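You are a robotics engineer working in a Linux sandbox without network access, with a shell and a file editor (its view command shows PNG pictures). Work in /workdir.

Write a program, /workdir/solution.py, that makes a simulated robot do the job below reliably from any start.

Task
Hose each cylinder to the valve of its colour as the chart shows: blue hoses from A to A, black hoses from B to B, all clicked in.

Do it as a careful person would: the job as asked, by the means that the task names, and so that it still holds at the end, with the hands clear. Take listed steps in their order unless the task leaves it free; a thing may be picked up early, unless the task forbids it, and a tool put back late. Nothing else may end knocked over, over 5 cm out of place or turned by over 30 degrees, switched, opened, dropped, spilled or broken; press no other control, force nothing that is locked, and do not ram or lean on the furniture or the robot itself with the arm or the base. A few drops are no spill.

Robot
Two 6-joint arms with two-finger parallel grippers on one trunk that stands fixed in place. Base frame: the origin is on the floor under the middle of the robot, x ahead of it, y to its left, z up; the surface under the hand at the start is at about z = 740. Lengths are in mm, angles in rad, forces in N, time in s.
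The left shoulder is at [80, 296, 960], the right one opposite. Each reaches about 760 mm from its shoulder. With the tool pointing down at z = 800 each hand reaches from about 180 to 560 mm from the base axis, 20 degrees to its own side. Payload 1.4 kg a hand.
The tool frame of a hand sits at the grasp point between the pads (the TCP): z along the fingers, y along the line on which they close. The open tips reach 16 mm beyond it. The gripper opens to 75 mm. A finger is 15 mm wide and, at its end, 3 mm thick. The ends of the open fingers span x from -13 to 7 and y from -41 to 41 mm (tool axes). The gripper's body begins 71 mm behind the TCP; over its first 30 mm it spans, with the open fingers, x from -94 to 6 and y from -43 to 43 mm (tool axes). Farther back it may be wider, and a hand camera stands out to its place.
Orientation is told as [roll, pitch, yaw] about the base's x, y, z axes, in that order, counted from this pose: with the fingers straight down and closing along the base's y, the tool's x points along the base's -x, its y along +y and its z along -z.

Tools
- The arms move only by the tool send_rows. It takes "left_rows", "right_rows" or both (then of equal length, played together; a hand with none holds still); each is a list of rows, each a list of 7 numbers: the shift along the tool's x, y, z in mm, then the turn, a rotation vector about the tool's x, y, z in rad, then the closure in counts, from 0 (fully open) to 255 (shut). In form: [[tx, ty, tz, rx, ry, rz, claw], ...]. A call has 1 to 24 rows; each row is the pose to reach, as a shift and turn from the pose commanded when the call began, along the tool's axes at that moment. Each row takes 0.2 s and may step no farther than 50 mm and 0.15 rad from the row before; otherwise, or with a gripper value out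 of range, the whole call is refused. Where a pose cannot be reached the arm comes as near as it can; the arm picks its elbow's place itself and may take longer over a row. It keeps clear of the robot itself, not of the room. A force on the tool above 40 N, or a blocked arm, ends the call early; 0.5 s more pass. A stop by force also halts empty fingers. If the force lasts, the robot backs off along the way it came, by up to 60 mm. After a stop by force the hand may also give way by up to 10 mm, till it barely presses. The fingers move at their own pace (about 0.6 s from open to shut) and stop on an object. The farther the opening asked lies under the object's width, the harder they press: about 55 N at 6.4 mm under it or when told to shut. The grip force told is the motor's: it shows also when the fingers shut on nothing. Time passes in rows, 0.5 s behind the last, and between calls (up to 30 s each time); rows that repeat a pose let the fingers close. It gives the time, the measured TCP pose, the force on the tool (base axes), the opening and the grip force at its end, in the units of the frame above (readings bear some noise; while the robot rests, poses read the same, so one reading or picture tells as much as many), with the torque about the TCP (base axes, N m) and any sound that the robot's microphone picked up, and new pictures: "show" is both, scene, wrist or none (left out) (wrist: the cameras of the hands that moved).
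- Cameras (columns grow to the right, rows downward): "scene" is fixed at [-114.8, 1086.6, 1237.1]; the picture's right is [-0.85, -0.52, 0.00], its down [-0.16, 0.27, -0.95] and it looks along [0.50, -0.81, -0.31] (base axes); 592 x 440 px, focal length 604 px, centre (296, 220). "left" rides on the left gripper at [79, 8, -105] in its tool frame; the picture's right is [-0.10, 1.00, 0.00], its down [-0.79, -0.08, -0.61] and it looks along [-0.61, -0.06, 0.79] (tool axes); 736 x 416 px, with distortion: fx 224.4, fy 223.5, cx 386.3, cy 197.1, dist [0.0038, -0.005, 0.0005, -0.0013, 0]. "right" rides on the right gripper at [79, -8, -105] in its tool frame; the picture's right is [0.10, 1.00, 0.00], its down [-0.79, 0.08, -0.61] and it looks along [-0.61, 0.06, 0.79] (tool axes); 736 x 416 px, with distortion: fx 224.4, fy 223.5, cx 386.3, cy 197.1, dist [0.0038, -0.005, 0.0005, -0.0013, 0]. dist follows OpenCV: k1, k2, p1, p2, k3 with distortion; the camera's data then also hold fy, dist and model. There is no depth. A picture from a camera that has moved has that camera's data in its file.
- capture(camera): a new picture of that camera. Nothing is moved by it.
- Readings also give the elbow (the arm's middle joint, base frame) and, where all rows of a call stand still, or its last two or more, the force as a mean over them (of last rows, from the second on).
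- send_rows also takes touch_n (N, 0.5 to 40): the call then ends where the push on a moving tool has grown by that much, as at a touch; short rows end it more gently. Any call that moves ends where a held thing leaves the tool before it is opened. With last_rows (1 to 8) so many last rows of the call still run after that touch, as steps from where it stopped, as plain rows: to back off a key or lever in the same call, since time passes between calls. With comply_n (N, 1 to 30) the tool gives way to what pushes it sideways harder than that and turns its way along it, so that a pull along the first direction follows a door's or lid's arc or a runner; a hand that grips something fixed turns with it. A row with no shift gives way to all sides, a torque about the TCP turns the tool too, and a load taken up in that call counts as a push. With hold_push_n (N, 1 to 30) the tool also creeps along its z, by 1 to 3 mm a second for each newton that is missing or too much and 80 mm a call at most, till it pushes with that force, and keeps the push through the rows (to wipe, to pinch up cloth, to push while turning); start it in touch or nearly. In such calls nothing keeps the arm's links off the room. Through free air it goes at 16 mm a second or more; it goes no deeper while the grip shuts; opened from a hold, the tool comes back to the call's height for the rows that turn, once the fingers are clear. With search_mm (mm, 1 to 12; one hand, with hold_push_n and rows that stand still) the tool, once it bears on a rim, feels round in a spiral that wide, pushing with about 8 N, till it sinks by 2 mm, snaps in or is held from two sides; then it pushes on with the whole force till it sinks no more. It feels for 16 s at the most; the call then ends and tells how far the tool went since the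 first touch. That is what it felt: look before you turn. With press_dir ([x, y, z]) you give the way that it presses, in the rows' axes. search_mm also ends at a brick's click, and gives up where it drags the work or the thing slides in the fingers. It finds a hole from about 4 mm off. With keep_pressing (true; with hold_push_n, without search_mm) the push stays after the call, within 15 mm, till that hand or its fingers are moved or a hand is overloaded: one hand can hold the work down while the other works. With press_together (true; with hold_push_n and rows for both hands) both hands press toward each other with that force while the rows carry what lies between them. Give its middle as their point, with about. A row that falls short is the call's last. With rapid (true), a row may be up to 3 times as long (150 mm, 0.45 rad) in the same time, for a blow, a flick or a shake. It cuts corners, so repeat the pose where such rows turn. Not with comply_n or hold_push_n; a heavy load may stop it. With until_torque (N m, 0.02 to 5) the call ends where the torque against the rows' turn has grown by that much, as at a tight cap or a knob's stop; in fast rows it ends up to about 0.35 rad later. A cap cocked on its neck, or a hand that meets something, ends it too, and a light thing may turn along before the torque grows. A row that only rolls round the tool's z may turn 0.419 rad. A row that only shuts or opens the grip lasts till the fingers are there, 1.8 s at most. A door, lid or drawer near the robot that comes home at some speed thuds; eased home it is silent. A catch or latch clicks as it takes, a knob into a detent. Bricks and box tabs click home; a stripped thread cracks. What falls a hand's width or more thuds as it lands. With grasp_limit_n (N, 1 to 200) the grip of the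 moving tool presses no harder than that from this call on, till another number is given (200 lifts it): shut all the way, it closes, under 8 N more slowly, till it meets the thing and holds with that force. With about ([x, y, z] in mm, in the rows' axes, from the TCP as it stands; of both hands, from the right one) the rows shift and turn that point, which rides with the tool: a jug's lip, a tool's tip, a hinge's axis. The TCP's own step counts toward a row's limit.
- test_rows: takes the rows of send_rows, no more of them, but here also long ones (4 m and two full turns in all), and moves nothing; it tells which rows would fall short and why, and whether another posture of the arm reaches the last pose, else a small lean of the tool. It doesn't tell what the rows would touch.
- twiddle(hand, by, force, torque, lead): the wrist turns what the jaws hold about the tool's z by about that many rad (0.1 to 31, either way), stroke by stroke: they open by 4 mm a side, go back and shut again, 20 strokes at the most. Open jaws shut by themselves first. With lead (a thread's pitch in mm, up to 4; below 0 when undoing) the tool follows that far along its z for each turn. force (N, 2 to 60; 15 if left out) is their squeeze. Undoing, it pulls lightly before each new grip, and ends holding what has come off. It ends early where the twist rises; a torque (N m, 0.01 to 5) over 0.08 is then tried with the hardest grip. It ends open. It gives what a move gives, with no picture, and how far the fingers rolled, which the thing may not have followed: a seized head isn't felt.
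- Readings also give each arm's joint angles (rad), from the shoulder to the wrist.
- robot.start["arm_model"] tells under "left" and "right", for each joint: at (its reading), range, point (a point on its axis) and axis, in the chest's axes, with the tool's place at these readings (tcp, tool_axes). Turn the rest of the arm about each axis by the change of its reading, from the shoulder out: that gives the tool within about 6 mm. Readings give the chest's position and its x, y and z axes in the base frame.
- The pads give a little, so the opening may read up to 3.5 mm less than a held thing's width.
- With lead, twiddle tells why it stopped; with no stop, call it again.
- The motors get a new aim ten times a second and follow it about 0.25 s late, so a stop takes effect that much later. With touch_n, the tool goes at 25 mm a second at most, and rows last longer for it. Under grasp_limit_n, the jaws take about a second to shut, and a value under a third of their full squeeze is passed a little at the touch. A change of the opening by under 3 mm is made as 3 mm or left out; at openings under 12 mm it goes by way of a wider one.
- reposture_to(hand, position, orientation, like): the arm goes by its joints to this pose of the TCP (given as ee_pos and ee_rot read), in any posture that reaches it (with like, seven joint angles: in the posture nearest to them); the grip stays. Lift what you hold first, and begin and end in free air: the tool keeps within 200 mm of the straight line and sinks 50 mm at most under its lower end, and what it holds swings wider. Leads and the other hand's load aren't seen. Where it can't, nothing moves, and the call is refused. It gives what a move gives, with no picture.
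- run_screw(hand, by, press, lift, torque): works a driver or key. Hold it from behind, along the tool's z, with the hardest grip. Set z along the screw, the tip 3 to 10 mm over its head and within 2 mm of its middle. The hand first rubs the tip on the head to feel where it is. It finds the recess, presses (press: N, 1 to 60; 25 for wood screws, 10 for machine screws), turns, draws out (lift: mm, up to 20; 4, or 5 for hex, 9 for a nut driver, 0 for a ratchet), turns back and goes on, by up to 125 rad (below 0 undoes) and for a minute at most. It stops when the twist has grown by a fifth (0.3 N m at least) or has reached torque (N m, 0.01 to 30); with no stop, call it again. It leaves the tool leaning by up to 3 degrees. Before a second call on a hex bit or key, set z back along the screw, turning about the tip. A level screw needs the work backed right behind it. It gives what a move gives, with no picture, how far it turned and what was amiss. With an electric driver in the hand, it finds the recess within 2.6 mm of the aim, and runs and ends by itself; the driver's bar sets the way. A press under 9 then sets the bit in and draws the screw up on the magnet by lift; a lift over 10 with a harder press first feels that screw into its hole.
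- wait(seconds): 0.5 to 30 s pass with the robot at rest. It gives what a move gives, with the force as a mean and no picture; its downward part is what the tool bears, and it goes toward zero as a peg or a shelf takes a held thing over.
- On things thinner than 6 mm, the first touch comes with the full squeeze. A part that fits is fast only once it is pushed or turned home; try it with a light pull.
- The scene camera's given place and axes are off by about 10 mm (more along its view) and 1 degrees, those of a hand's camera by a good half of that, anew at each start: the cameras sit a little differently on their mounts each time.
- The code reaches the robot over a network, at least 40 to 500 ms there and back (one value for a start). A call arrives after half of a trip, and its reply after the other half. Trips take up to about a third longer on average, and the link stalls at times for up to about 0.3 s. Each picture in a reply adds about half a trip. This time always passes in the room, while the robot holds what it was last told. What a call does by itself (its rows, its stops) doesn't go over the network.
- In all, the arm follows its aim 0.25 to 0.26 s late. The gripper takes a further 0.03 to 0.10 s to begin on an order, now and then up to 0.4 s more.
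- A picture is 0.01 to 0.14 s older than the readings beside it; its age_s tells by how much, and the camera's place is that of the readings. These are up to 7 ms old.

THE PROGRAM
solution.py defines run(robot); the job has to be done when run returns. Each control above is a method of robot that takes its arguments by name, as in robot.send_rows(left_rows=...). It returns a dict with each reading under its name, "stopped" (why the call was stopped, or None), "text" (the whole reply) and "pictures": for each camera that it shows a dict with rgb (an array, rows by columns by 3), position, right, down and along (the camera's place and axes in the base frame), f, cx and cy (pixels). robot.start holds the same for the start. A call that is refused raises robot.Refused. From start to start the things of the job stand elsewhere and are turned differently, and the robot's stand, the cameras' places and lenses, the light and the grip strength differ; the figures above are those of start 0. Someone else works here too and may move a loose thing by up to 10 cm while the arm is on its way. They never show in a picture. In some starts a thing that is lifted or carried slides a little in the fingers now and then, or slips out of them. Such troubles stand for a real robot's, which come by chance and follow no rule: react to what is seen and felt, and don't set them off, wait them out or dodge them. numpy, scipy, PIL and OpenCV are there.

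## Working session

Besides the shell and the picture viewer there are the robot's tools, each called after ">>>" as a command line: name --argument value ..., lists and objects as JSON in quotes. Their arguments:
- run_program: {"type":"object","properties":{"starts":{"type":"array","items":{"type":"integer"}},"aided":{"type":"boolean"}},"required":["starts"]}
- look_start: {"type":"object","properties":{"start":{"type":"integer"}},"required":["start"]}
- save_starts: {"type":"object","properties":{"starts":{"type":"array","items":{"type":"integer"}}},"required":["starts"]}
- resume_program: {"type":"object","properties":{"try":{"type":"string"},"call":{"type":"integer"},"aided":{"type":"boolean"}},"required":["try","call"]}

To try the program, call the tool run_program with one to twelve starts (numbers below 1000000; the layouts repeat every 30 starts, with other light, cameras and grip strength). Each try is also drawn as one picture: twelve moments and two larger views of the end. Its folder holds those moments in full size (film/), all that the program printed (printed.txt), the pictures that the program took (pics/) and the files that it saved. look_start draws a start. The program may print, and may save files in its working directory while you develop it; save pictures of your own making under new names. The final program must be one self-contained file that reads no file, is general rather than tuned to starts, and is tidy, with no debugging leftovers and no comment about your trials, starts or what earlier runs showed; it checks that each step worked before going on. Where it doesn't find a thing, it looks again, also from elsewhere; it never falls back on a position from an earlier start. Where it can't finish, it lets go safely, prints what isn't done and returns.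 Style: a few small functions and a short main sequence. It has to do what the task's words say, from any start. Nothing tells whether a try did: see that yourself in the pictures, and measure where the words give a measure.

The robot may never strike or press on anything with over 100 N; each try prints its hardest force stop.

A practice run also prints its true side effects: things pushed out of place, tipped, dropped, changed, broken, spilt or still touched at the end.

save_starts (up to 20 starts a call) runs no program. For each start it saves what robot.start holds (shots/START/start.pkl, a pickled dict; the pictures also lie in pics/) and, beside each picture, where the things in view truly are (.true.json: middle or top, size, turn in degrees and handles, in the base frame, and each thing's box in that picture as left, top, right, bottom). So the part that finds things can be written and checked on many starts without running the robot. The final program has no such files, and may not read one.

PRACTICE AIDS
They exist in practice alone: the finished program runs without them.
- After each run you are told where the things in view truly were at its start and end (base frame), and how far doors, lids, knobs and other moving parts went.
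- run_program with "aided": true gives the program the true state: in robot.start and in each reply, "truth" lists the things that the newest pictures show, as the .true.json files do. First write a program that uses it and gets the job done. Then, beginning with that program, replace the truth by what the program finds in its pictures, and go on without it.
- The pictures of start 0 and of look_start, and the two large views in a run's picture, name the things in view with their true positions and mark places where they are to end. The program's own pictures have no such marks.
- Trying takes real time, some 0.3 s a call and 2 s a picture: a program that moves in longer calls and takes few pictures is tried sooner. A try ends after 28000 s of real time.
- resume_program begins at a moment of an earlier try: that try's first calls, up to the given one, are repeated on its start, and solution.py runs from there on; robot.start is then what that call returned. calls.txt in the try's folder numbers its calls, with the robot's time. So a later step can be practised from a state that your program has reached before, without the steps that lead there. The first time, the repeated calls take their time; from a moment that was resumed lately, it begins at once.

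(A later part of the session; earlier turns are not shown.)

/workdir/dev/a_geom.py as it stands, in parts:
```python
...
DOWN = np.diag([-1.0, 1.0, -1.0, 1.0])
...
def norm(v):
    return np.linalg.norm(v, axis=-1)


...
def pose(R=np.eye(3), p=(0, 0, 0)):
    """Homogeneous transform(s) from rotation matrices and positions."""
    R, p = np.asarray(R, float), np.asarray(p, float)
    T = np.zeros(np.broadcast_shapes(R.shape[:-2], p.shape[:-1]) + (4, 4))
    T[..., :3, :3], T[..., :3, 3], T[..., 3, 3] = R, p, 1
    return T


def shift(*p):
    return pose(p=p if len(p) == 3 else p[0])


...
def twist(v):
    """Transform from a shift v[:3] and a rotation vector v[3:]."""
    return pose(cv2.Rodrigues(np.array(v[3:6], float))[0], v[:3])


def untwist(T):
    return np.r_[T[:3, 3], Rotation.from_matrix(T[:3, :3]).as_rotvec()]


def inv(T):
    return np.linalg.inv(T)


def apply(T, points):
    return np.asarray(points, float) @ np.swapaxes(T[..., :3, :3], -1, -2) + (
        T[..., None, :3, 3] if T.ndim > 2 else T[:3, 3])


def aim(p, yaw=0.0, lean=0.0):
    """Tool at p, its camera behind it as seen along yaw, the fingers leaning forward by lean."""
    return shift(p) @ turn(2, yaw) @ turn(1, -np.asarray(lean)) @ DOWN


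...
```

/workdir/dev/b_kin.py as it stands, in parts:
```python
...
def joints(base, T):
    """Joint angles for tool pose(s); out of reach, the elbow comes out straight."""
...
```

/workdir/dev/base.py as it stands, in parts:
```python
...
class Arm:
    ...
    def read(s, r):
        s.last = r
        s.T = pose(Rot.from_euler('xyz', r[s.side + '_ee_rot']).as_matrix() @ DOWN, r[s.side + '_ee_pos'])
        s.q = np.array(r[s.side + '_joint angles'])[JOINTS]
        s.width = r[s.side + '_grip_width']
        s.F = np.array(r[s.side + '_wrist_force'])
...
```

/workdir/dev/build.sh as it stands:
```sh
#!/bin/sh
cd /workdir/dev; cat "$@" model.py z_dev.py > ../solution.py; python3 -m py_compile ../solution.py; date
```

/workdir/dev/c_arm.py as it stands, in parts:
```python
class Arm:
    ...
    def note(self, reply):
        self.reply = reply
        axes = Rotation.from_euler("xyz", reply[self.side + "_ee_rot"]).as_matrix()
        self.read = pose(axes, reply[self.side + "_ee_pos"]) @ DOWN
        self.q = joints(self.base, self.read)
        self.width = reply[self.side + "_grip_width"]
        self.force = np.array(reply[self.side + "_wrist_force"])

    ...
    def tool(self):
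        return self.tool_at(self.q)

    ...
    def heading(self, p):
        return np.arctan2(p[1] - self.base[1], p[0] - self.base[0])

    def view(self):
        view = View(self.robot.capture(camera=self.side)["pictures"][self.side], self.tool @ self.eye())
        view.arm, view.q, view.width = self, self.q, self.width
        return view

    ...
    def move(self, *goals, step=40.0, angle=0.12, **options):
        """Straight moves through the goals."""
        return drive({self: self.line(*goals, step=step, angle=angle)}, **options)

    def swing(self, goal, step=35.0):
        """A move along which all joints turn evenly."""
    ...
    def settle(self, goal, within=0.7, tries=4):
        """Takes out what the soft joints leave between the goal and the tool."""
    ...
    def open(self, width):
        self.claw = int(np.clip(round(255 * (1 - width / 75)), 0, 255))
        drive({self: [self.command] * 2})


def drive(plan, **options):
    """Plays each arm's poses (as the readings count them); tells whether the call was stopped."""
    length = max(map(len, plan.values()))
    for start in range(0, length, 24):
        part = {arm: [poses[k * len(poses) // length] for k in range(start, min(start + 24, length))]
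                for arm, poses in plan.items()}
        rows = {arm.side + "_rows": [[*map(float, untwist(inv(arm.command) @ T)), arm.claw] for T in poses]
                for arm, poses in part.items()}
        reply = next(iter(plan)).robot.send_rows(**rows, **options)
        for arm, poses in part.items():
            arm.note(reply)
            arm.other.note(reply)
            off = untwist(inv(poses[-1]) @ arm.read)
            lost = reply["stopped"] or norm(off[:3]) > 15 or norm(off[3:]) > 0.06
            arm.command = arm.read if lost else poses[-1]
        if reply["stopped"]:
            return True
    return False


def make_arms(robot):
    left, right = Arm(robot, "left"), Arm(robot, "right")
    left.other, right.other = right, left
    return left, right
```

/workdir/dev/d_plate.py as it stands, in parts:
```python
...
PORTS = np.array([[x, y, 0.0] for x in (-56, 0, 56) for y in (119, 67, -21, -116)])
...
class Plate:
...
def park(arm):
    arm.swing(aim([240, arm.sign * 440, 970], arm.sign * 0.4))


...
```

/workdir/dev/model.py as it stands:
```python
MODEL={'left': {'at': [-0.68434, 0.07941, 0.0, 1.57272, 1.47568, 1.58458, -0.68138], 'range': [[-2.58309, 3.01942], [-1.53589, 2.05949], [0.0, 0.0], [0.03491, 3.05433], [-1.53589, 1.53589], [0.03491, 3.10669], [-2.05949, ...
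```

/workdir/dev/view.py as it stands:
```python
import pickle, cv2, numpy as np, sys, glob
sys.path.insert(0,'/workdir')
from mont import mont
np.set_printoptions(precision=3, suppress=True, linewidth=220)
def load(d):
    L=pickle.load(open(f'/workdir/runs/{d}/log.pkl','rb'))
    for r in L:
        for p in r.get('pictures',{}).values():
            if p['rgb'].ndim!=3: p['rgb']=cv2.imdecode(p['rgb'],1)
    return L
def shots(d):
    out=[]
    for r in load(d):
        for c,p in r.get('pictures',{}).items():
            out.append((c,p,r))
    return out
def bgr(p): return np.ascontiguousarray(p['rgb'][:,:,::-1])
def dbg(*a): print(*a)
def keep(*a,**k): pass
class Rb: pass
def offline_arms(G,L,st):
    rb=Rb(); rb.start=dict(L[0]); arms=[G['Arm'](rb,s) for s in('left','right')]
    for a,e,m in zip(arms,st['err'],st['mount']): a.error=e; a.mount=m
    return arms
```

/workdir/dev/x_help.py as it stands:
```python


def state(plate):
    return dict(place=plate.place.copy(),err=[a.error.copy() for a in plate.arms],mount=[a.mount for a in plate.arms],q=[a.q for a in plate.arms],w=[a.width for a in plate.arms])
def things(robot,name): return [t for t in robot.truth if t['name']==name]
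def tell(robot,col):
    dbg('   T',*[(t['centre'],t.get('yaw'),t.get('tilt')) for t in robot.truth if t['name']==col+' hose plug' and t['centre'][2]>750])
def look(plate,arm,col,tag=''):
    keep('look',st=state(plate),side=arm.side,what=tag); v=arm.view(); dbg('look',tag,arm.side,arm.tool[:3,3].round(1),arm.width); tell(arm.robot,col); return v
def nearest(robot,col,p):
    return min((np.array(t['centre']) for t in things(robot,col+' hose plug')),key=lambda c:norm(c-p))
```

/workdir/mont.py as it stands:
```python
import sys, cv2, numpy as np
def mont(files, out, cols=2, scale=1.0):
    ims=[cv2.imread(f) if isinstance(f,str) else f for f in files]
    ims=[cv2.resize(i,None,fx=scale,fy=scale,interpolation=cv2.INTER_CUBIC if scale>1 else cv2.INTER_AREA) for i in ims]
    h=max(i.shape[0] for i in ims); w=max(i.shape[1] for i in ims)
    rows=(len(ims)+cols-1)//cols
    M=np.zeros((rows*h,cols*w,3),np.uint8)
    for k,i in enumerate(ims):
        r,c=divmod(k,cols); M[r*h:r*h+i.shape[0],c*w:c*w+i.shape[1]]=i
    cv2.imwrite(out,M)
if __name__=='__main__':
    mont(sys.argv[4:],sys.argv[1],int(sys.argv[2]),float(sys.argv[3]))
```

View /workdir/v/a.png

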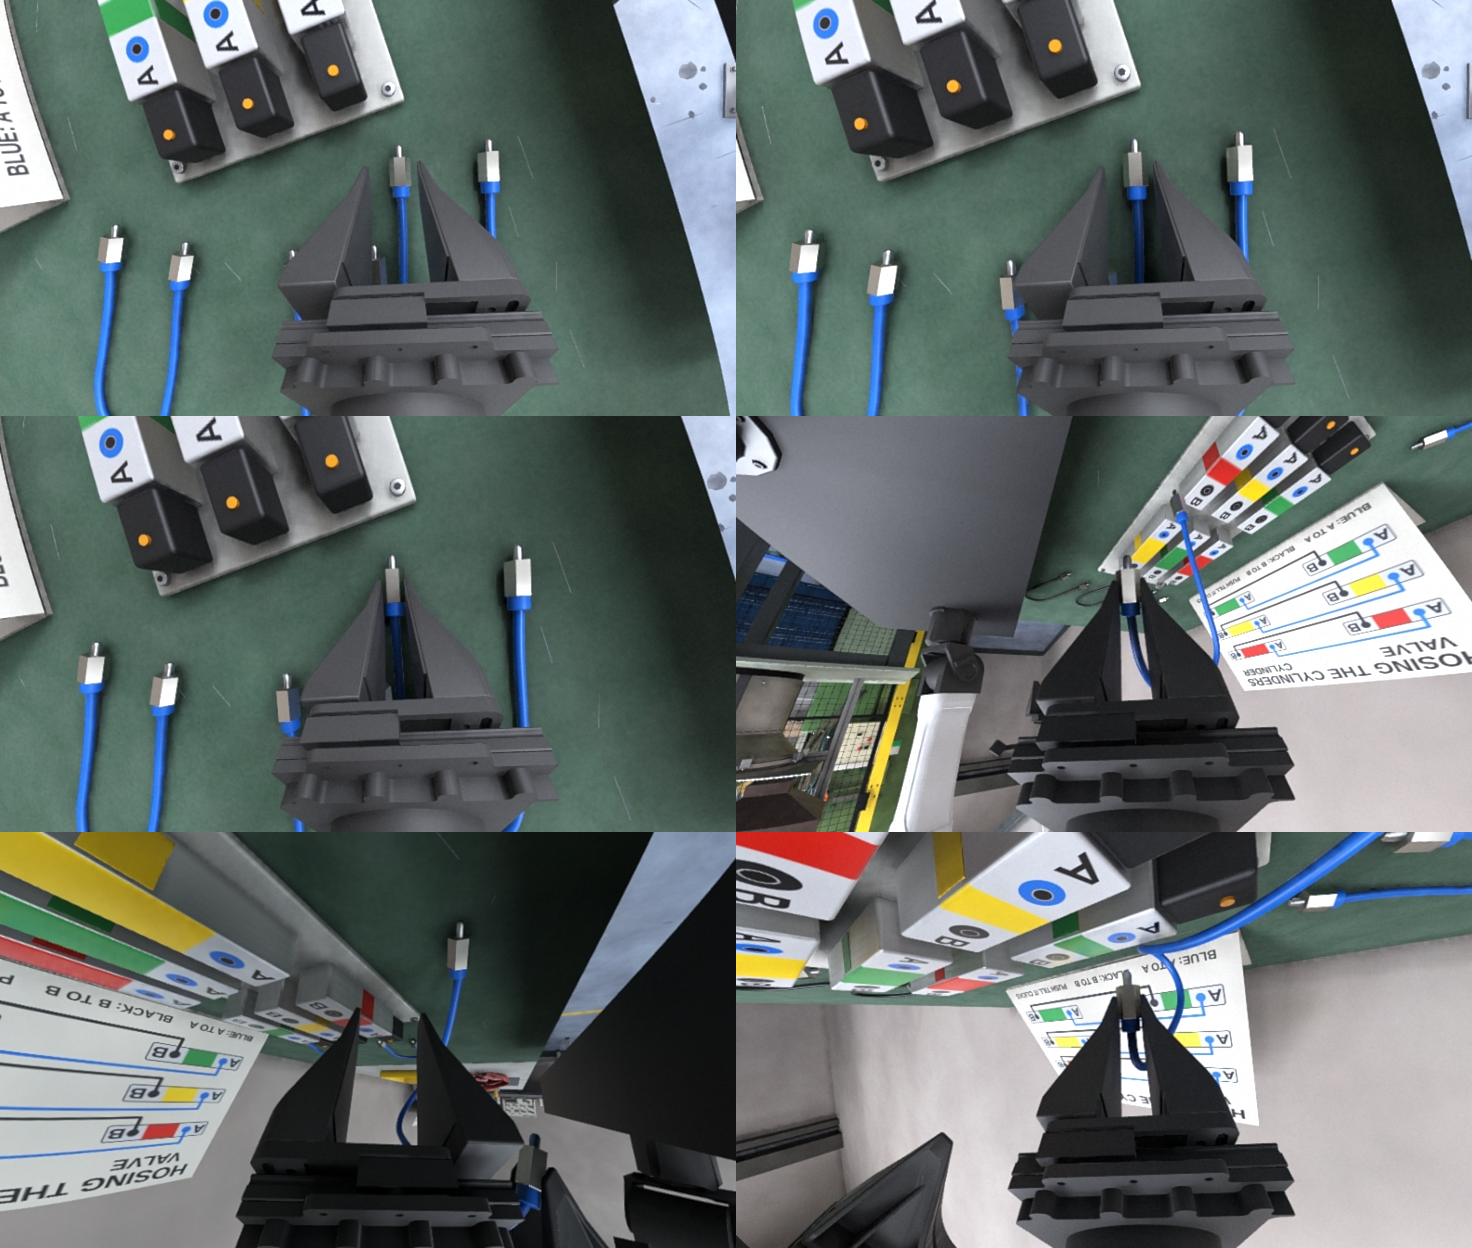

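View /workdir/v/b.png

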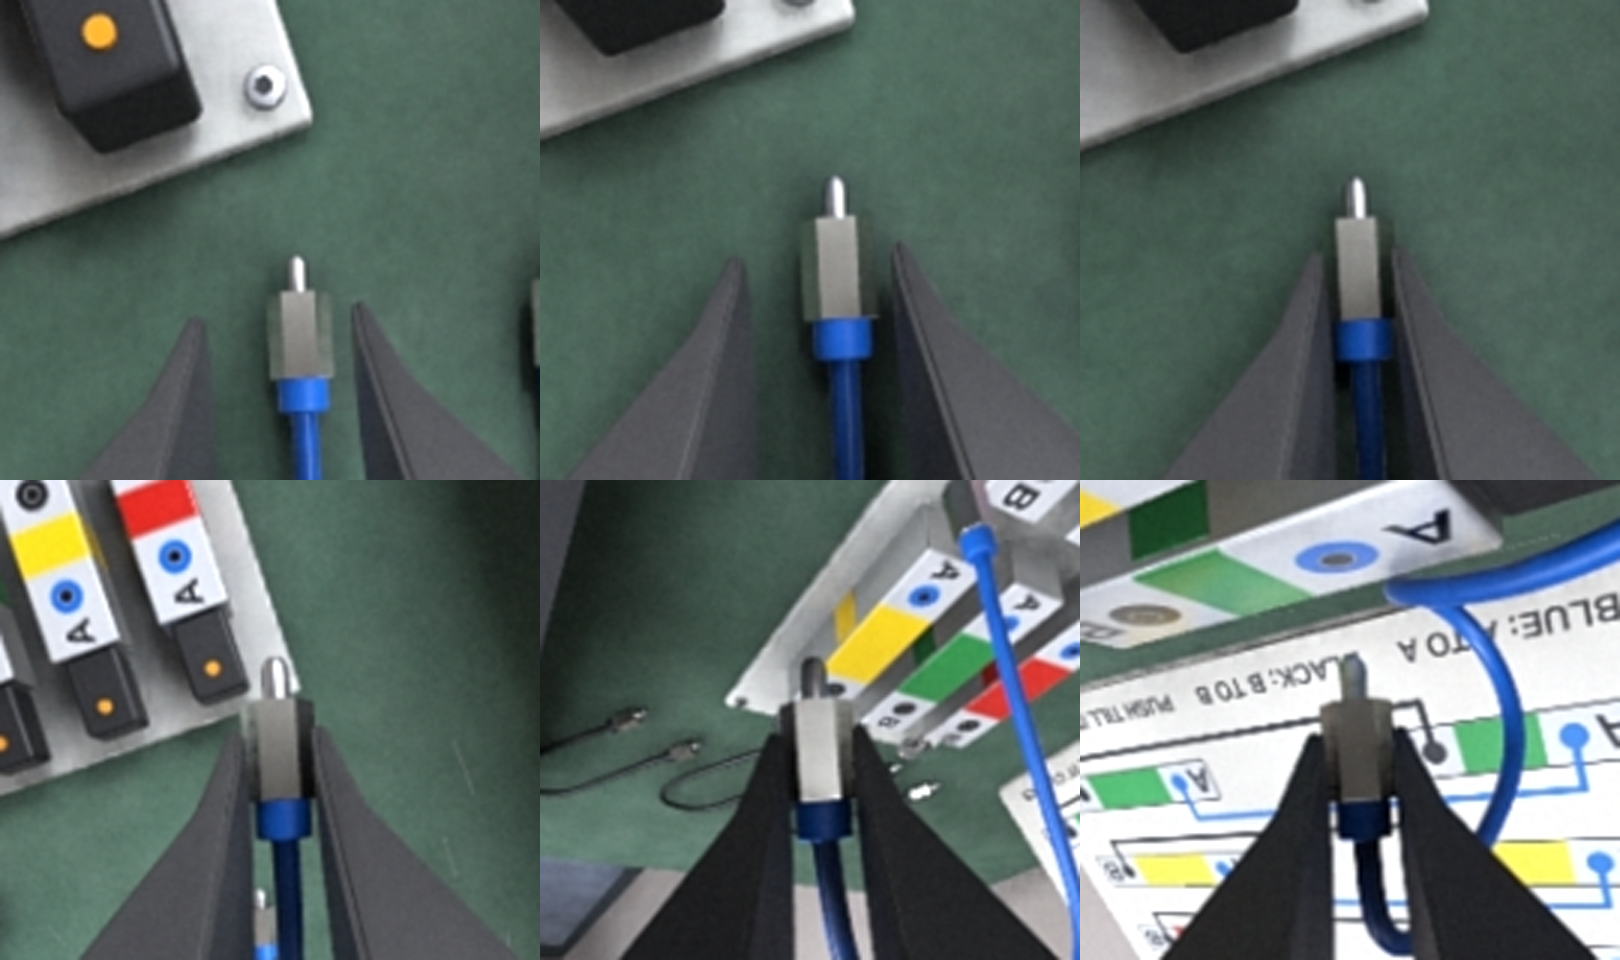

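```bash
cd /workdir/dev; cat > restore.py <<'EOF'
# usage: restore.py RUN CALL  -> x_state.py with the last state kept up to that call
from view import *
d,n=sys.argv[1],int(sys.argv[2]); L=load(d)
st=[r for r in L if 'st' in r and r['n']<=n][-1]['st']
def lit(v):
    if isinstance(v,np.ndarray): return 'np.array(%r)'%v.tolist()
    if isinstance(v,(list,tuple)): return '['+','.join(map(lit,v))+']'
    if isinstance(v,dict): return '{'+','.join('%r:%s'%(k,lit(x)) for k,x in v.items())+'}'
    if isinstance(v,np.generic): return repr(v.item())
    return repr(v)
claw={}
for r in L:
    if r.get('call')=='send_rows' and r['n']<=n:
        for s in('left','right'):
            if s+'_rows' in r['kw']: claw[s]=r['kw'][s+'_rows'][-1][6]
open('x_state.py','w').write('ST=%s\nCLAW=%r\n'%(lit(st),claw)+'''
def restore(robot):
    robot.start=dict(robot.wait(seconds=0.5),arm_model=MODEL); robot.start['pictures']={s:robot.capture(camera=s)['pictures'][s] for s in('left','right')}
    arms=make_arms(robot); plate=Plate(arms); plate.place=ST['place']
    for a,e,m in zip(arms,ST['err'],ST['mount']):
        a.error=e; a.mount=m; a.claw=CLAW[a.side]
    return plate
''')
EOF
python3 restore.py 012_start10 110
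cat > e10.py <<'EOF'
def tp(robot,p):
    t=min(things(robot,'blue hose plug'),key=lambda t:norm(np.array(t['centre'])-p)); return np.array(t['centre']),t['tilt']
def run(robot):
    plate=restore(robot); L,R=plate.arms
    p=apply(plate.T,PORTS[8]); dbg('port',p)
    c,t=tp(robot,p); dbg(c,t)
    def say(tag):
        L.view(); c,t=tp(robot,p); dbg(tag,L.tool[:3,3].round(1),'plug',(c-p).round(1),t,'F',L.force,L.width)
    T=shift(p+[0,0,24]-c)@L.tool; L.move(T,step=10); L.settle(T); say('over'); R.view()
    down=L.command[:3,:3].T@[0,0,-1]
    L.move(shift(0,0,-16)@L.tool,step=2,touch_n=6); say('touch')
    drive({L:[L.command]*8},hold_push_n=20,press_dir=list(map(float,down))); L.command=L.read; say('push'); R.view(); robot.capture(camera='scene')
    L.move(shift(0,0,12)@L.tool,step=2,touch_n=8); say('pull')
    L.move(shift(0,0,12)@L.tool,step=2,touch_n=15); say('pull')
    L.move(shift(0,0,-2)@L.tool,step=2)
    L.open(26); say('open'); L.move(L.tool@shift(15,0,-60),step=15); say('away'); robot.capture(camera='scene')
EOF
./build.sh a_geom.py b_kin.py c_arm.py d_plate.py x_help.py x_state.py e10.py
```

```text
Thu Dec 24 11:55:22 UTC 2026
```

>>> resume_program --try "012_start10" --call 110 --aided true

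```text
start 10: the program ran to its end; ended at 153 s after 26 calls; force stops 0; side effects: none; picture: runs/013_start10/film.png
truly, at the start (base frame, mm): blue air hose middle [322.0, 320.0, 744.0]; blue hose plug middle [266.0, 234.0, 746.0], turned -15.0 degrees; blue hose plug middle [325.0, 217.0, 746.0], turned -15.0 degrees; blue air hose middle [419.0, 368.0, 744.0]; blue hose plug middle [365.0, 281.0, 746.0], turned -14.0 degrees; blue hose plug middle [425.0, 265.0, 746.0], turned -14.0 degrees; blue air hose middle [586.0, 302.0, 744.0]; blue hose plug middle [510.0, 232.0, 746.0], turned -30.0 degrees; blue hose plug middle [563.0, 201.0, 746.0], turned -30.0 degrees; black air hose middle [226.0, -376.0, 744.0]; black hose plug middle [247.0, -275.0, 746.0], turned -29.0 degrees; black hose plug middle [301.0, -306.0, 746.0], turned -29.0 degrees; black air hose middle [358.0, -360.0, 744.0]; black hose plug middle [377.0, -258.0, 746.0], turned -28.0 degrees; black hose plug middle [431.0, -287.0, 746.0], turned -28.0 degrees; black air hose middle [479.0, -379.0, 744.0]
truly, at the end (base frame, mm): blue air hose middle [498.0, 96.0, 764.0]; blue hose plug middle [440.0, 211.0, 748.0], turned -140.0 degrees; blue hose plug middle [462.0, 90.0, 786.0], turned 138.0 degrees; blue air hose middle [419.0, 369.0, 744.0]; blue hose plug middle [365.0, 281.0, 746.0], turned -14.0 degrees; blue hose plug middle [427.0, 266.0, 746.0], turned -12.0 degrees; blue air hose middle [586.0, 302.0, 744.0]; blue hose plug middle [510.0, 232.0, 746.0], turned -30.0 degrees; blue hose plug middle [563.0, 201.0, 746.0], turned -30.0 degrees; black air hose middle [226.0, -376.0, 744.0]; black hose plug middle [247.0, -275.0, 746.0], turned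 -29.0 degrees; black hose plug middle [301.0, -306.0, 746.0], turned -29.0 degrees; black air hose middle [358.0, -360.0, 744.0]; hose chart middle [701.0, -57.0, 873.0], turned -87.0 degrees
```

```bash
cd /workdir; cut -c1-400 runs/013_start10/notes.txt; cd dev; python3 -c "
from view import *
S=[s for s in shots('013_start10') if s[2]['n']>3]
print([(r['n'],c) for c,p,r in S])
I=[bgr(p) for c,p,r in S]
mont([I[k] for k in(0,1,3,4,7,10)],'../v/a.png',2)
"
```

```text
[3 133s] port [455.929  92.367 778.095]
[3 133s] [463.  93. 814.] 1
[9 138s] over [442.9  93.8 811.1] plug [ 0.1 -1.4 23.9] 1 F [-0.2 -0.4 -0.9] 13.7
[11 141s]   >> stopped in row 8 (left hand): the force on the tool changed by as much as was asked; the commanded pose now lies on the row's line, as far along as the tool got
[12 141s] touch [443.2  92.5 806.1] plug [ 0.1 -2.4 18.9] 1 F [ 0.6 -0.1  0.8] 13.7
[14 143s] push [460.2  83.6 799.7] plug [ 19.1 -12.4  15.9] 6 F [-5.1  3.2 22.2] 13.7
[18 146s] pull [460.6  84.4 799.1] plug [ 20.1 -11.4  13.9] 5 F [1.5 0.2 2.5] 13.7
[20 147s] pull [460.8  84.7 797.5] plug [ 20.1 -11.4  12.9] 5 F [1.8 1.2 8.2] 13.7
[23 151s] open [461.3  84.8 794.9] plug [31.1 -8.4 11.9] 23 F [-4.9  1.5 24.1] 25.6
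[25 153s] away [404.7 115.  791.1] plug [ 6.1 -2.4  7.9] 81 F [ 0.4 -1.4  0.7] 25.6
cpu 0
[(9, 'left'), (10, 'right'), (12, 'left'), (14, 'left'), (15, 'right'), (16, 'scene'), (18, 'left'), (20, 'left'), (23, 'left'), (25, 'left'), (26, 'scene')]
```

View /workdir/v/a.png

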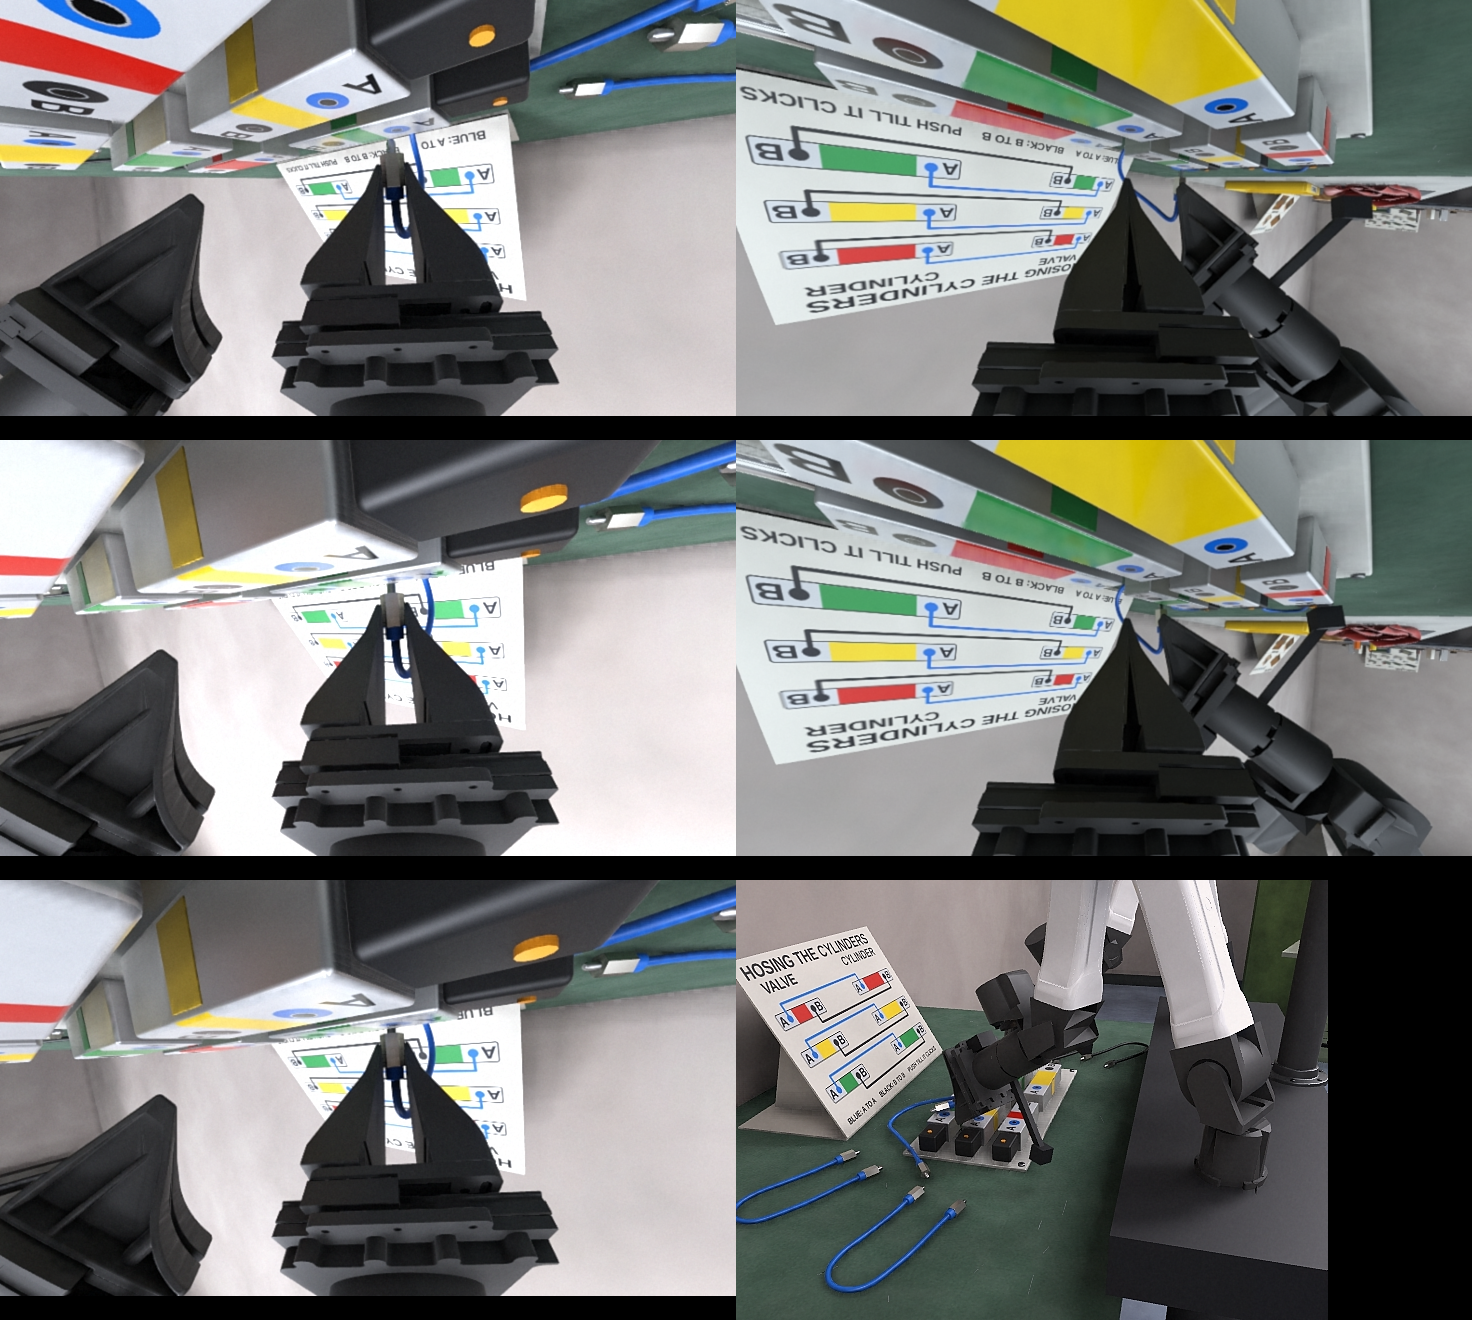

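```bash
cd /workdir/dev; cat > t10.py <<'EOF'
from view import *
exec(open('a_geom.py').read()); exec(open('b_kin.py').read())
def rd(r,s): return pose(Rotation.from_euler('xyz',r[s+'_ee_rot']).as_matrix(),r[s+'_ee_pos'])@DOWN
L=load(sys.argv[1]); s=sys.argv[2]
base=np.array(L[0]['arm_model'][s]['point'][0])*[1,1,0]+L[0]['chest position']
C=rd(L[0],s); q0=joints(base,C); qc0=q0
for r in L:
    if r.get('call')!='send_rows' or s+'_rows' not in r['kw']: continue
    C=C@twist(r['kw'][s+'_rows'][-1][:6]); q=joints(base,rd(r,s)); qc=joints(base,C)
    print(r['n'],'dcmd',((qc-qc0)*1000).round().astype(int),'moved',((q-q0)*1000).round().astype(int),'lag',((qc-q)*1000).round().astype(int),r[s+'_wrist_force'],'STOP' if r['stopped'] or 'short' in r['text'] else '')
    q0,qc0=q,qc
EOF
python3 t10.py 012_start10 left | sed 's/  */ /g'; python3 -c "
from view import *
for r in load('013_start10'):
    if r.get('call')=='send_rows': print(r['n'],r['left_ee_pos'],r['left_ee_rot'],r['left_wrist_force'],r['left_torque'],r['stopped'],[l for l in r['text'].split('\n') if not l.startswith(('left_','right','chest','t:'))])
"
```

```text
1 dcmd [1169 -296 438 -140 -5 -765] moved [1169 -300 443 -137 -1 -764] lag [ 0 4 -5 -3 -4 -1] [1.1, 0.8, 0.8] 
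3 dcmd [-1133 540 -646 107 0 733] moved [-1134 534 -646 102 -4 735] lag [ 1 9 -5 1 0 -3] [-0.9, 0.9, -1.3] 
5 dcmd [-510 -664 955 -550 -134 -971] moved [-501 -654 951 -547 -131 -973] lag [-8 0 -1 -2 -3 -2] [0.4, -1.4, 1.5] 
7 dcmd [ 803 312 -416 -50 -26 113] moved [ 791 302 -414 -45 -22 113] lag [ 5 10 -3 -6 -6 -2] [-0.6, -0.6, -1.1] 
9 dcmd [-652 666 -922 531 424 1398] moved [-643 656 -899 515 413 1389] lag [ -4 21 -25 10 5 7] [-2.0, 0.7, -0.6] 
11 dcmd [ 169 -457 501 106 -163 551] moved [ 163 -432 471 120 -155 558] lag [ 2 -4 5 -4 -3 0] [1.5, -1.3, 1.3] 
13 dcmd [ 433 245 -66 11 -153 -1338] moved [ 436 234 -54 5 -151 -1337] lag [-1 6 -7 2 -5 -1] [1.4, -0.3, -0.3] 
15 dcmd [ 891 -646 589 -145 48 -457] moved [ 888 -639 576 -135 42 -450] lag [ 2 -1 5 -8 0 -8] [0.3, 0.3, -0.2] 
29 dcmd [0 0 0 0 0 0] moved [ 2 -6 7 -4 -1 -6] lag [ 1 6 -2 -5 1 -3] [1.3, 1.0, 0.3] 
31 dcmd [-435 509 211 -422 -561 1266] moved [-431 503 216 -423 -556 1260] lag [-3 12 -7 -3 -4 3] [-0.4, 0.4, 0.7] 
32 dcmd [ 0 166 23 -189 0 0] moved [ 1 176 12 -187 1 1] lag [-4 2 5 -6 -5 2] [-0.3, 0.4, 0.4] 
33 dcmd [-4 2 5 -6 -5 2] moved [-4 2 8 -7 -1 1] lag [-4 1 2 -4 -9 3] [0.3, 0.8, -0.5] 
34 dcmd [ 0 0 -3 1 -4 1] moved [-2 -1 0 0 -4 2] lag [-3 2 -1 -3 -8 2] [-0.9, 0.7, 0.1] 
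35 dcmd [ 2 1 -3 1 0 -1] moved [ 1 0 -3 -1 1 0] lag [-2 3 -2 -1 -9 1] [0.4, 0.0, 0.4] 
37 dcmd [ 2 81 -4 -75 8 -2] moved [ 4 72 -2 -63 1 -5] lag [ -3 12 -3 -13 -1 4] [-1.0, -1.1, 1.3] 
38 dcmd [ -3 12 -3 -13 -1 4] moved [ 1 7 -7 7 -4 -1] lag [ -6 17 1 -32 2 9] [-0.9, -0.4, 2.3] 
39 dcmd [ -4 5 4 -19 3 5] moved [ -3 1 6 -17 0 4] lag [ -7 22 -1 -35 5 9] [-0.4, 0.8, 6.0] 
40 dcmd [ 0 5 -2 -3 3 0] moved [-1 1 0 -3 -1 2] lag [ -6 26 -2 -35 9 8] [-0.9, 0.9, 7.7] 
41 dcmd [ 1 3 -1 0 4 -1] moved [-1 1 -1 1 0 3] lag [ -5 28 -2 -36 13 4] [-2.1, 2.1, 7.4] 
44 dcmd [0 0 0 0 0 0] moved [ -2 -3 1 -28 -14 0] lag [-3 31 -3 -8 27 4] [1.0, 0.2, 5.9] 
46 dcmd [ 6 -537 -282 830 -9 -8] moved [ 0 -512 -272 815 22 2] lag [ 3 5 -13 7 -4 -6] [-0.3, -0.6, -0.6] 
48 dcmd [-1185 -249 -78 -172 561 -1047] moved [-1185 -239 -85 -162 555 -1044] lag [ 3 -5 -6 -2 3 -9] [0.9, -0.2, -0.6] 
49 dcmd [0 0 0 0 0 0] moved [0 0 0 0 0 0] lag [ 3 -5 -6 -2 3 -9] [1.1, 0.0, -0.5] 
53 dcmd [ 0 -324 452 -478 0 0] moved [ 1 -324 447 -471 4 -4] lag [ 2 -4 -1 -9 -1 -5] [-0.5, -1.8, 0.5] 
57 dcmd [ 0 -290 446 -506 0 0] moved [ 2 -290 439 -494 -1 -1] lag [ 0 -5 7 -21 0 -4] [0.0, -0.6, -0.3] 
61 dcmd [ 0 290 -446 506 0 0] moved [ -4 289 -441 495 2 -1] lag [ 4 -4 1 -10 -2 -3] [-0.9, 0.1, -0.4] 
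65 dcmd [ -4 69 251 -308 2 3] moved [ -3 65 250 -305 3 6] lag [ 3 1 2 -12 -3 -6] [-0.4, -0.3, 0.9] 
91 dcmd [ 584 452 -162 -695 -46 -35] moved [ 577 441 -149 -699 -47 -39] lag [ 10 12 -11 -8 -2 -3] [-0.9, 0.2, 0.4] 
95 dcmd [ -54 205 77 -283 43 32] moved [ -37 213 63 -297 37 23] lag [-6 4 3 6 4 6] [-0.9, 1.2, 2.3] 
96 dcmd [-6 3 3 7 4 6] moved [-7 4 5 5 7 4] lag [-6 3 1 8 1 7] [0.5, 0.2, 1.9] 
97 dcmd [ 1 0 -2 2 -3 1] moved [ 0 3 -1 0 1 0] lag [-6 0 -1 10 -3 8] [-1.0, 1.0, 0.8] 
98 dcmd [ 0 -3 -1 1 -4 1] moved [ 0 -1 -1 8 -3 8] lag [-5 -2 -1 3 -4 1] [-0.9, 0.2, -0.7] 
99 dcmd [ 0 -2 -1 -6 -1 -7] moved [ 0 0 -6 -5 -4 -4] lag [-6 -4 4 2 -2 -2] [0.5, -0.4, -0.5] 
4 [445.7, 93.5, 816.0] [-0.052, -0.95, -0.422] [0.2, 0.3, 0.8] [0.03, -0.03, -0.03] None ["left joints allow a turn about the tool's z of: [2.094, -2.094]"]
5 [443.5, 95.6, 812.0] [-0.045, -0.941, -0.422] [-0.3, 1.2, -2.0] [-0.09, -0.05, 0.0] None ["left joints allow a turn about the tool's z of: [2.094, -2.094]"]
6 [442.6, 97.2, 810.2] [-0.045, -0.932, -0.423] [0.1, -0.6, -1.2] [0.0, -0.02, -0.01] None ["left joints allow a turn about the tool's z of: [2.094, -2.094]"]
7 [444.8, 94.8, 812.8] [-0.056, -0.944, -0.419] [-0.6, -0.1, 0.0] [0.02, 0.02, 0.02] None ["left joints allow a turn about the tool's z of: [2.094, -2.094]"]
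8 [444.7, 94.9, 812.8] [-0.056, -0.943, -0.419] [-0.2, -0.4, -0.9] [0.01, -0.03, 0.01] None ["left joints allow a turn about the tool's z of: [2.094, -2.094]"]
11 [445.1, 93.6, 807.8] [-0.056, -0.951, -0.421] [0.6, -0.1, 0.8] [0.0, -0.08, -0.01] stopped in row 8 (left hand): the force on the tool changed by as much as was asked; the commanded pose now lies on the row's line, as far along as the tool got ["left joints allow a turn about the tool's z of: [2.094, -2.094]", "stopped in row 8 (left hand): the force on the tool changed by as much as was asked; the commanded pose now lies on the row's line, as far along as the tool got"]
13 [462.3, 84.7, 801.2] [-0.066, -1.052, -0.408] [-5.1, 3.2, 22.2] [1.54, 2.91, -0.04] None ["left joints allow a turn about the tool's z of: [2.094, -2.094]"]
17 [462.7, 85.6, 800.7] [-0.066, -1.044, -0.407] [1.5, 0.2, 2.5] [0.0, 0.03, -0.02] None ["left joints allow a turn about the tool's z of: [2.094, -2.094]"]
19 [462.9, 85.9, 799.1] [-0.061, -1.035, -0.41] [1.8, 1.2, 8.2] [0.46, 0.86, -0.11] None ["left joints allow a turn about the tool's z of: [2.094, -2.094]"]
21 [463.1, 86.2, 797.8] [-0.061, -1.033, -0.41] [-5.7, 3.1, 26.4] [1.84, 3.58, 0.02] None ["left joints allow a turn about the tool's z of: [2.094, -2.094]"]
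22 [463.4, 86.0, 796.5] [-0.06, -1.025, -0.412] [-4.9, 1.5, 24.1] [1.66, 3.29, 0.05] None ["left joints allow a turn about the tool's z of: [2.094, -2.094]"]
24 [406.6, 115.7, 792.3] [-0.054, -0.981, -0.419] [0.4, -1.4, 0.7] [-0.02, -0.06, 0.02] None ["left joints allow a turn about the tool's z of: [2.094, -2.094]"]
```

```bash
cd /workdir/dev; cat > e11.py <<'EOF'
def run(robot):
    L,R=arms=make_arms(robot)
    for a in arms: park(a)
    for A in arms:
        s=A.sign; A.open(0)
        for dy,lean in((0,0.8),(0.7,0.8),(-0.6,0.3)):
            p=np.array([300,s*10,800.]); T=aim(p,A.heading(p)+s*dy,lean)
            A.swing(shift(0,0,80)@T); A.move(T); A.move(shift(0,0,-35)@T,step=8)
            for k in range(12):
                A.move(shift(0,0,-40-5*k)@T,step=3)
                keep('k',side=A.side,base=A.base,qc=joints(A.base,A.command),q=A.q,F=A.force,M=A.reply[A.side+'_torque'])
                if norm(A.force)>24: break
            A.move(T,shift(0,0,80)@T,step=15)
        park(A)
    T=aim([350,200,900],0.2,0.5)
    for k in range(3):
        T=shift(0,0,10*k)@T
        r=robot.reposture_to(hand='left',position=list(T[:3,3]),orientation=list(Rotation.from_matrix((T@inv(DOWN))[:3,:3]).as_euler('xyz')))
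        L.note(r); dbg('rep',untwist(inv(T)@L.read)); L.command=T
        L.move(T); dbg('after',untwist(inv(T)@L.read))
EOF
./build.sh a_geom.py b_kin.py c_arm.py d_plate.py x_help.py e11.py
```

```text
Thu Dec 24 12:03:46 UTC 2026
```

>>> run_program --starts '[3,17]' --aided true

```text
start 3: the program ran to its end; ended at 27 s after 16 calls; force stops 0; side effects: none; picture: runs/014_start3/film.png
truly, at the start (base frame, mm): blue air hose middle [322.0, 179.0, 744.0]; blue hose plug middle [257.0, 100.0, 746.0], turned -24.0 degrees; blue hose plug middle [314.0, 75.0, 746.0], turned -24.0 degrees; blue air hose middle [473.0, 321.0, 744.0]; blue hose plug middle [408.0, 245.0, 746.0], turned -27.0 degrees; blue hose plug middle [463.0, 216.0, 746.0], turned -27.0 degrees; blue air hose middle [563.0, 377.0, 744.0]; blue hose plug middle [504.0, 292.0, 746.0], turned -17.0 degrees; blue hose plug middle [563.0, 273.0, 746.0], turned -17.0 degrees; black air hose middle [308.0, -332.0, 744.0]; black hose plug middle [267.0, -238.0, 746.0], turned 6.0 degrees; black hose plug middle [328.0, -231.0, 746.0], turned 6.0 degrees; black air hose middle [461.0, -418.0, 744.0]; black hose plug middle [423.0, -322.0, 746.0], turned 4.0 degrees; black hose plug middle [485.0, -317.0, 746.0], turned 4.0 degrees; black air hose middle [614.0, -383.0, 744.0]
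truly, at the end (base frame, mm): blue air hose middle [322.0, 179.0, 744.0]; blue hose plug middle [257.0, 100.0, 746.0], turned -24.0 degrees; blue hose plug middle [314.0, 75.0, 746.0], turned -24.0 degrees; blue air hose middle [473.0, 321.0, 744.0]; blue hose plug middle [408.0, 245.0, 746.0], turned -27.0 degrees; blue hose plug middle [463.0, 216.0, 746.0], turned -27.0 degrees; blue air hose middle [563.0, 377.0, 744.0]; blue hose plug middle [504.0, 292.0, 746.0], turned -17.0 degrees; blue hose plug middle [563.0, 273.0, 746.0], turned -17.0 degrees; black air hose middle [308.0, -332.0, 744.0]; black hose plug middle [267.0, -238.0, 746.0], turned 6.0 degrees; black hose plug middle [328.0, -231.0, 746.0], turned 6.0 degrees; black air hose middle [461.0, -418.0, 744.0]; black hose plug middle [423.0, -322.0, 746.0], turned 4.0 degrees; black hose plug middle [485.0, -317.0, 746.0], turned 4.0 degrees; black air hose middle [614.0, -383.0, 744.0]
ttr(s.r,name)(**kw); s.n+=1; s.t=r.get('t',s.t)
           ~~~~~~~~~~~~^^
Refused: row 1 steps farther than a row can; nothing moved

start 17: the program ran to its end; ended at 26 s after 15 calls; force stops 0; side effects: none; picture: runs/014_start17/film.png
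truly, at the start (base frame, mm): blue air hose middle [324.0, 362.0, 744.0]; blue hose plug middle [352.0, 263.0, 746.0], turned 34.0 degrees; blue hose plug middle [404.0, 297.0, 746.0], turned 34.0 degrees; blue air hose middle [489.0, 373.0, 744.0]; blue hose plug middle [453.0, 276.0, 746.0], turned -3.0 degrees; blue hose plug middle [515.0, 273.0, 746.0], turned -3.0 degrees; blue air hose middle [683.0, 391.0, 744.0]; blue hose plug middle [638.0, 298.0, 746.0], turned -8.0 degrees; blue hose plug middle [700.0, 290.0, 746.0], turned -8.0 degrees; black air hose middle [345.0, -322.0, 744.0]; black hose plug middle [340.0, -219.0, 746.0], turned -15.0 degrees; black hose plug middle [400.0, -235.0, 746.0], turned -15.0 degrees; black air hose middle [479.0, -319.0, 746.0]; black hose plug middle [465.0, -218.0, 746.0], turned -11.0 degrees; black hose plug middle [526.0, -229.0, 746.0], turned -11.0 degrees; black air hose middle [561.0, -393.0, 744.0]
truly, at the end (base frame, mm): blue air hose middle [324.0, 362.0, 744.0]; blue hose plug middle [352.0, 263.0, 746.0], turned 34.0 degrees; blue hose plug middle [404.0, 297.0, 746.0], turned 34.0 degrees; blue air hose middle [489.0, 373.0, 744.0]; blue hose plug middle [453.0, 276.0, 746.0], turned -3.0 degrees; blue hose plug middle [515.0, 273.0, 746.0], turned -3.0 degrees; blue air hose middle [683.0, 391.0, 744.0]; blue hose plug middle [638.0, 298.0, 746.0], turned -8.0 degrees; blue hose plug middle [700.0, 290.0, 746.0], turned -8.0 degrees; black air hose middle [345.0, -322.0, 744.0]; black hose plug middle [340.0, -219.0, 746.0], turned -15.0 degrees; black hose plug middle [400.0, -235.0, 746.0], turned -15.0 degrees; black air hose middle [479.0, -319.0, 746.0]; black hose plug middle [465.0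, -218.0, 746.0], turned -11.0 degrees; black hose plug middle [526.0, -229.0, 746.0], turned -11.0 degrees; black air hose middle [561.0, -393.0, 744.0]
ttr(s.r,name)(**kw); s.n+=1; s.t=r.get('t',s.t)
           ~~~~~~~~~~~~^^
Refused: row 1 steps farther than a row can; nothing moved
```

```bash
cd /workdir; cut -c1-250 runs/014_start3/notes.txt | tail -22; cd dev; python3 t10.py 014_start3 left | sed 's/  */ /g'
```

```text
[15 27s]   >> left hand out of reach, approached as far as the arm can: row 2 (row 2: the arm would meet the robot's body; short by 6.0 mm and 0.0 rad)
Traceback (most recent call last):
  File "solution.py", line 510, in run
    try: _run(REC[0])
         ~~~~^^^^^^^^
  File "solution.py", line 468, in run
    A.move(shift(0,0,-40-5*k)@T,step=3)
    ~~~~~~^^^^^^^^^^^^^^^^^^^^^^^^^^^^^
  File "solution.py", line 232, in move
    return drive({self: self.line(*goals, step=step, angle=angle)}, **options)
  File "solution.py", line 267, in drive
    reply = next(iter(plan)).robot.send_rows(**rows, **options)
  File "solution.py", line 500, in f
    r=getattr(s.r,name)(**kw); s.n+=1; s.t=r.get('t',s.t)
Refused: row 1 steps farther than a row can; nothing moved

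cpu 0
1 dcmd [1317 -158 353 -193 5 -914] moved [1314 -157 354 -192 10 -908] lag [ 3 -1 -1 -1 -5 -6] [2.1, 1.4, 1.4] 
3 dcmd [0 0 0 0 0 0] moved [ 4 -1 1 0 -4 -6] lag [-1 0 -2 -2 -1 0] [-0.2, 0.0, 0.1] 
4 dcmd [-1498 35 522 -1358 0 219] moved [-1499 37 514 -1355 2 220] lag [ 0 -2 7 -4 -3 -1] [0.6, 0.1, 0.7] 
5 dcmd [ 0 274 118 -392 0 0] moved [ 0 267 124 -395 -1 1] lag [ 0 5 1 -1 -2 -2] [0.3, -0.6, 1.2] 
6 dcmd [ 0 155 15 -169 0 0] moved [ -2 155 13 -169 1 1] lag [ 2 4 3 -2 -4 -3] [-0.7, 0.1, 0.5] 
7 dcmd [ 0 23 0 -23 0 0] moved [ 0 22 1 -21 0 0] lag [ 2 5 2 -4 -4 -3] [0.5, -0.5, 0.0] 
8 dcmd [ 0 23 0 -23 0 0] moved [ 0 11 0 -11 0 0] lag [ 1 17 1 -16 -3 -3] [-2.1, 2.9, 6.1] 
9 dcmd [ 0 24 -1 -23 0 0] moved [ -1 4 6 -18 1 1] lag [ 2 37 -6 -21 -4 -4] [-5.7, 7.6, 14.5] 
10 dcmd [ 0 24 -1 -22 0 0] moved [ 2 5 7 -18 -1 -1] lag [ 0 56 -14 -25 -3 -3] [-10.5, 10.9, 22.6] 
11 dcmd [ 0 -522 -131 653 0 0] moved [ -2 -462 -137 623 0 -2] lag [ 2 -5 -7 6 -3 -1] [-0.2, -0.3, -0.5] 
12 dcmd [-183 115 -176 283 587 703] moved [-178 105 -175 279 581 695] lag [-3 5 -9 9 4 7] [-0.1, 0.7, 0.2] 
13 dcmd [ 0 224 120 -345 0 0] moved [ -1 71 51 -123 -1 0] lag [ -1 158 61 -212 5 7] [0.1, 0.3, 1.1] STOP
14 dcmd [ -1 332 6 -332 4 7] moved [ 0 1 -2 3 2 2] lag [ -3 489 69 -548 7 12] [0.0, -0.4, 0.8] STOP
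15 dcmd [ -1 295 -87 -205 2 4] moved [0 0 0 0 0 0] lag [ -4 784 -18 -753 9 16] [-0.6, -0.2, 0.6] STOP
```

```bash
cd /workdir/dev; python3 - <<'EOF'
s=open('c_arm.py').read()
a=s.index("        for arm, poses in part.items():\n            arm.note(reply)"); b=s.index("    return False\n\n\ndef make_arms")
s=s[:a]+'''        cut = bool(reply["stopped"]) or "out of reach" in reply["text"]
        for arm, poses in part.items():
            arm.note(reply)
            arm.other.note(reply)
            arm.command = arm.read if cut else poses[-1]
        if cut:
            return True
'''+s[b:]
open('c_arm.py','w').write(s)
EOF
sed -i 's/p=np.array(\[300,s\*10,800.\])/p=np.array([340,s*40,800.])/; s/((0,0.8),(0.7,0.8),(-0.6,0.3))/((0,0.8),(-0.6,0.8),(0.6,0.3))/' e11.py; ./build.sh a_geom.py b_kin.py c_arm.py d_plate.py x_help.py e11.py; grep -h "calib 12" ../runs/*/notes.txt | cut -c1-70; ls ../runs
```

```text
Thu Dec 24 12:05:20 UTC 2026
[27 56s] calib 12 [397.883 -19.187 778.076   0.016] 0.89 [  0.7  -0.1 
[27 46s] calib 12 [399.051 -25.452 778.103  -0.008] 0.79 [-0.4  0.1  0
[27 46s] calib 12 [399.014 -25.108 778.119  -0.007] 0.76 [-0.4  0.1  0
[27 46s] calib 12 [399.055 -25.564 778.095  -0.008] 0.8 [-0.4  0.2  0.
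[27 47s] calib 12 [398.772 -26.081 778.095  -0.01 ] 0.79 [-0.5  0.2  0
003_start13
004_start2
005_start13
005_start17
006_start2
007_start10
008_start10
009_start10
010_start10
011_start10
011_start11
012_start10
013_start10
014_start17
014_start3
```

>>> run_program --starts '[17]' --aided true

```text
start 17: the program ran to its end; ended at 130 s after 70 calls; force stops 0; side effects: none; picture: runs/015_start17/film.png
truly, at the start (base frame, mm): blue air hose middle [324.0, 362.0, 744.0]; blue hose plug middle [352.0, 263.0, 746.0], turned 34.0 degrees; blue hose plug middle [404.0, 297.0, 746.0], turned 34.0 degrees; blue air hose middle [489.0, 373.0, 744.0]; blue hose plug middle [453.0, 276.0, 746.0], turned -3.0 degrees; blue hose plug middle [515.0, 273.0, 746.0], turned -3.0 degrees; blue air hose middle [683.0, 391.0, 744.0]; blue hose plug middle [638.0, 298.0, 746.0], turned -8.0 degrees; blue hose plug middle [700.0, 290.0, 746.0], turned -8.0 degrees; black air hose middle [345.0, -322.0, 744.0]; black hose plug middle [340.0, -219.0, 746.0], turned -15.0 degrees; black hose plug middle [400.0, -235.0, 746.0], turned -15.0 degrees; black air hose middle [479.0, -319.0, 746.0]; black hose plug middle [465.0, -218.0, 746.0], turned -11.0 degrees; black hose plug middle [526.0, -229.0, 746.0], turned -11.0 degrees; black air hose middle [561.0, -393.0, 744.0]
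truly, at the end (base frame, mm): blue air hose middle [324.0, 362.0, 744.0]; blue hose plug middle [352.0, 263.0, 746.0], turned 34.0 degrees; blue hose plug middle [404.0, 297.0, 746.0], turned 34.0 degrees; blue air hose middle [489.0, 373.0, 744.0]; blue hose plug middle [515.0, 273.0, 746.0], turned -3.0 degrees; blue air hose middle [683.0, 391.0, 744.0]; blue hose plug middle [638.0, 298.0, 746.0], turned -8.0 degrees; blue hose plug middle [700.0, 290.0, 746.0], turned -8.0 degrees; black air hose middle [345.0, -322.0, 744.0]; black hose plug middle [340.0, -219.0, 746.0], turned -15.0 degrees; black hose plug middle [400.0, -235.0, 746.0], turned -15.0 degrees; black air hose middle [479.0, -319.0, 746.0]; black hose plug middle [465.0, -218.0, 746.0], turned -11.0 degrees; black hose plug middle [526.0, -229.0, 746.0], turned -11.0 degrees; black air hose middle [561.0, -393.0, 744.0]; black hose plug middle [504.0, -307.0, 746.0], turned 16.0 degrees
```

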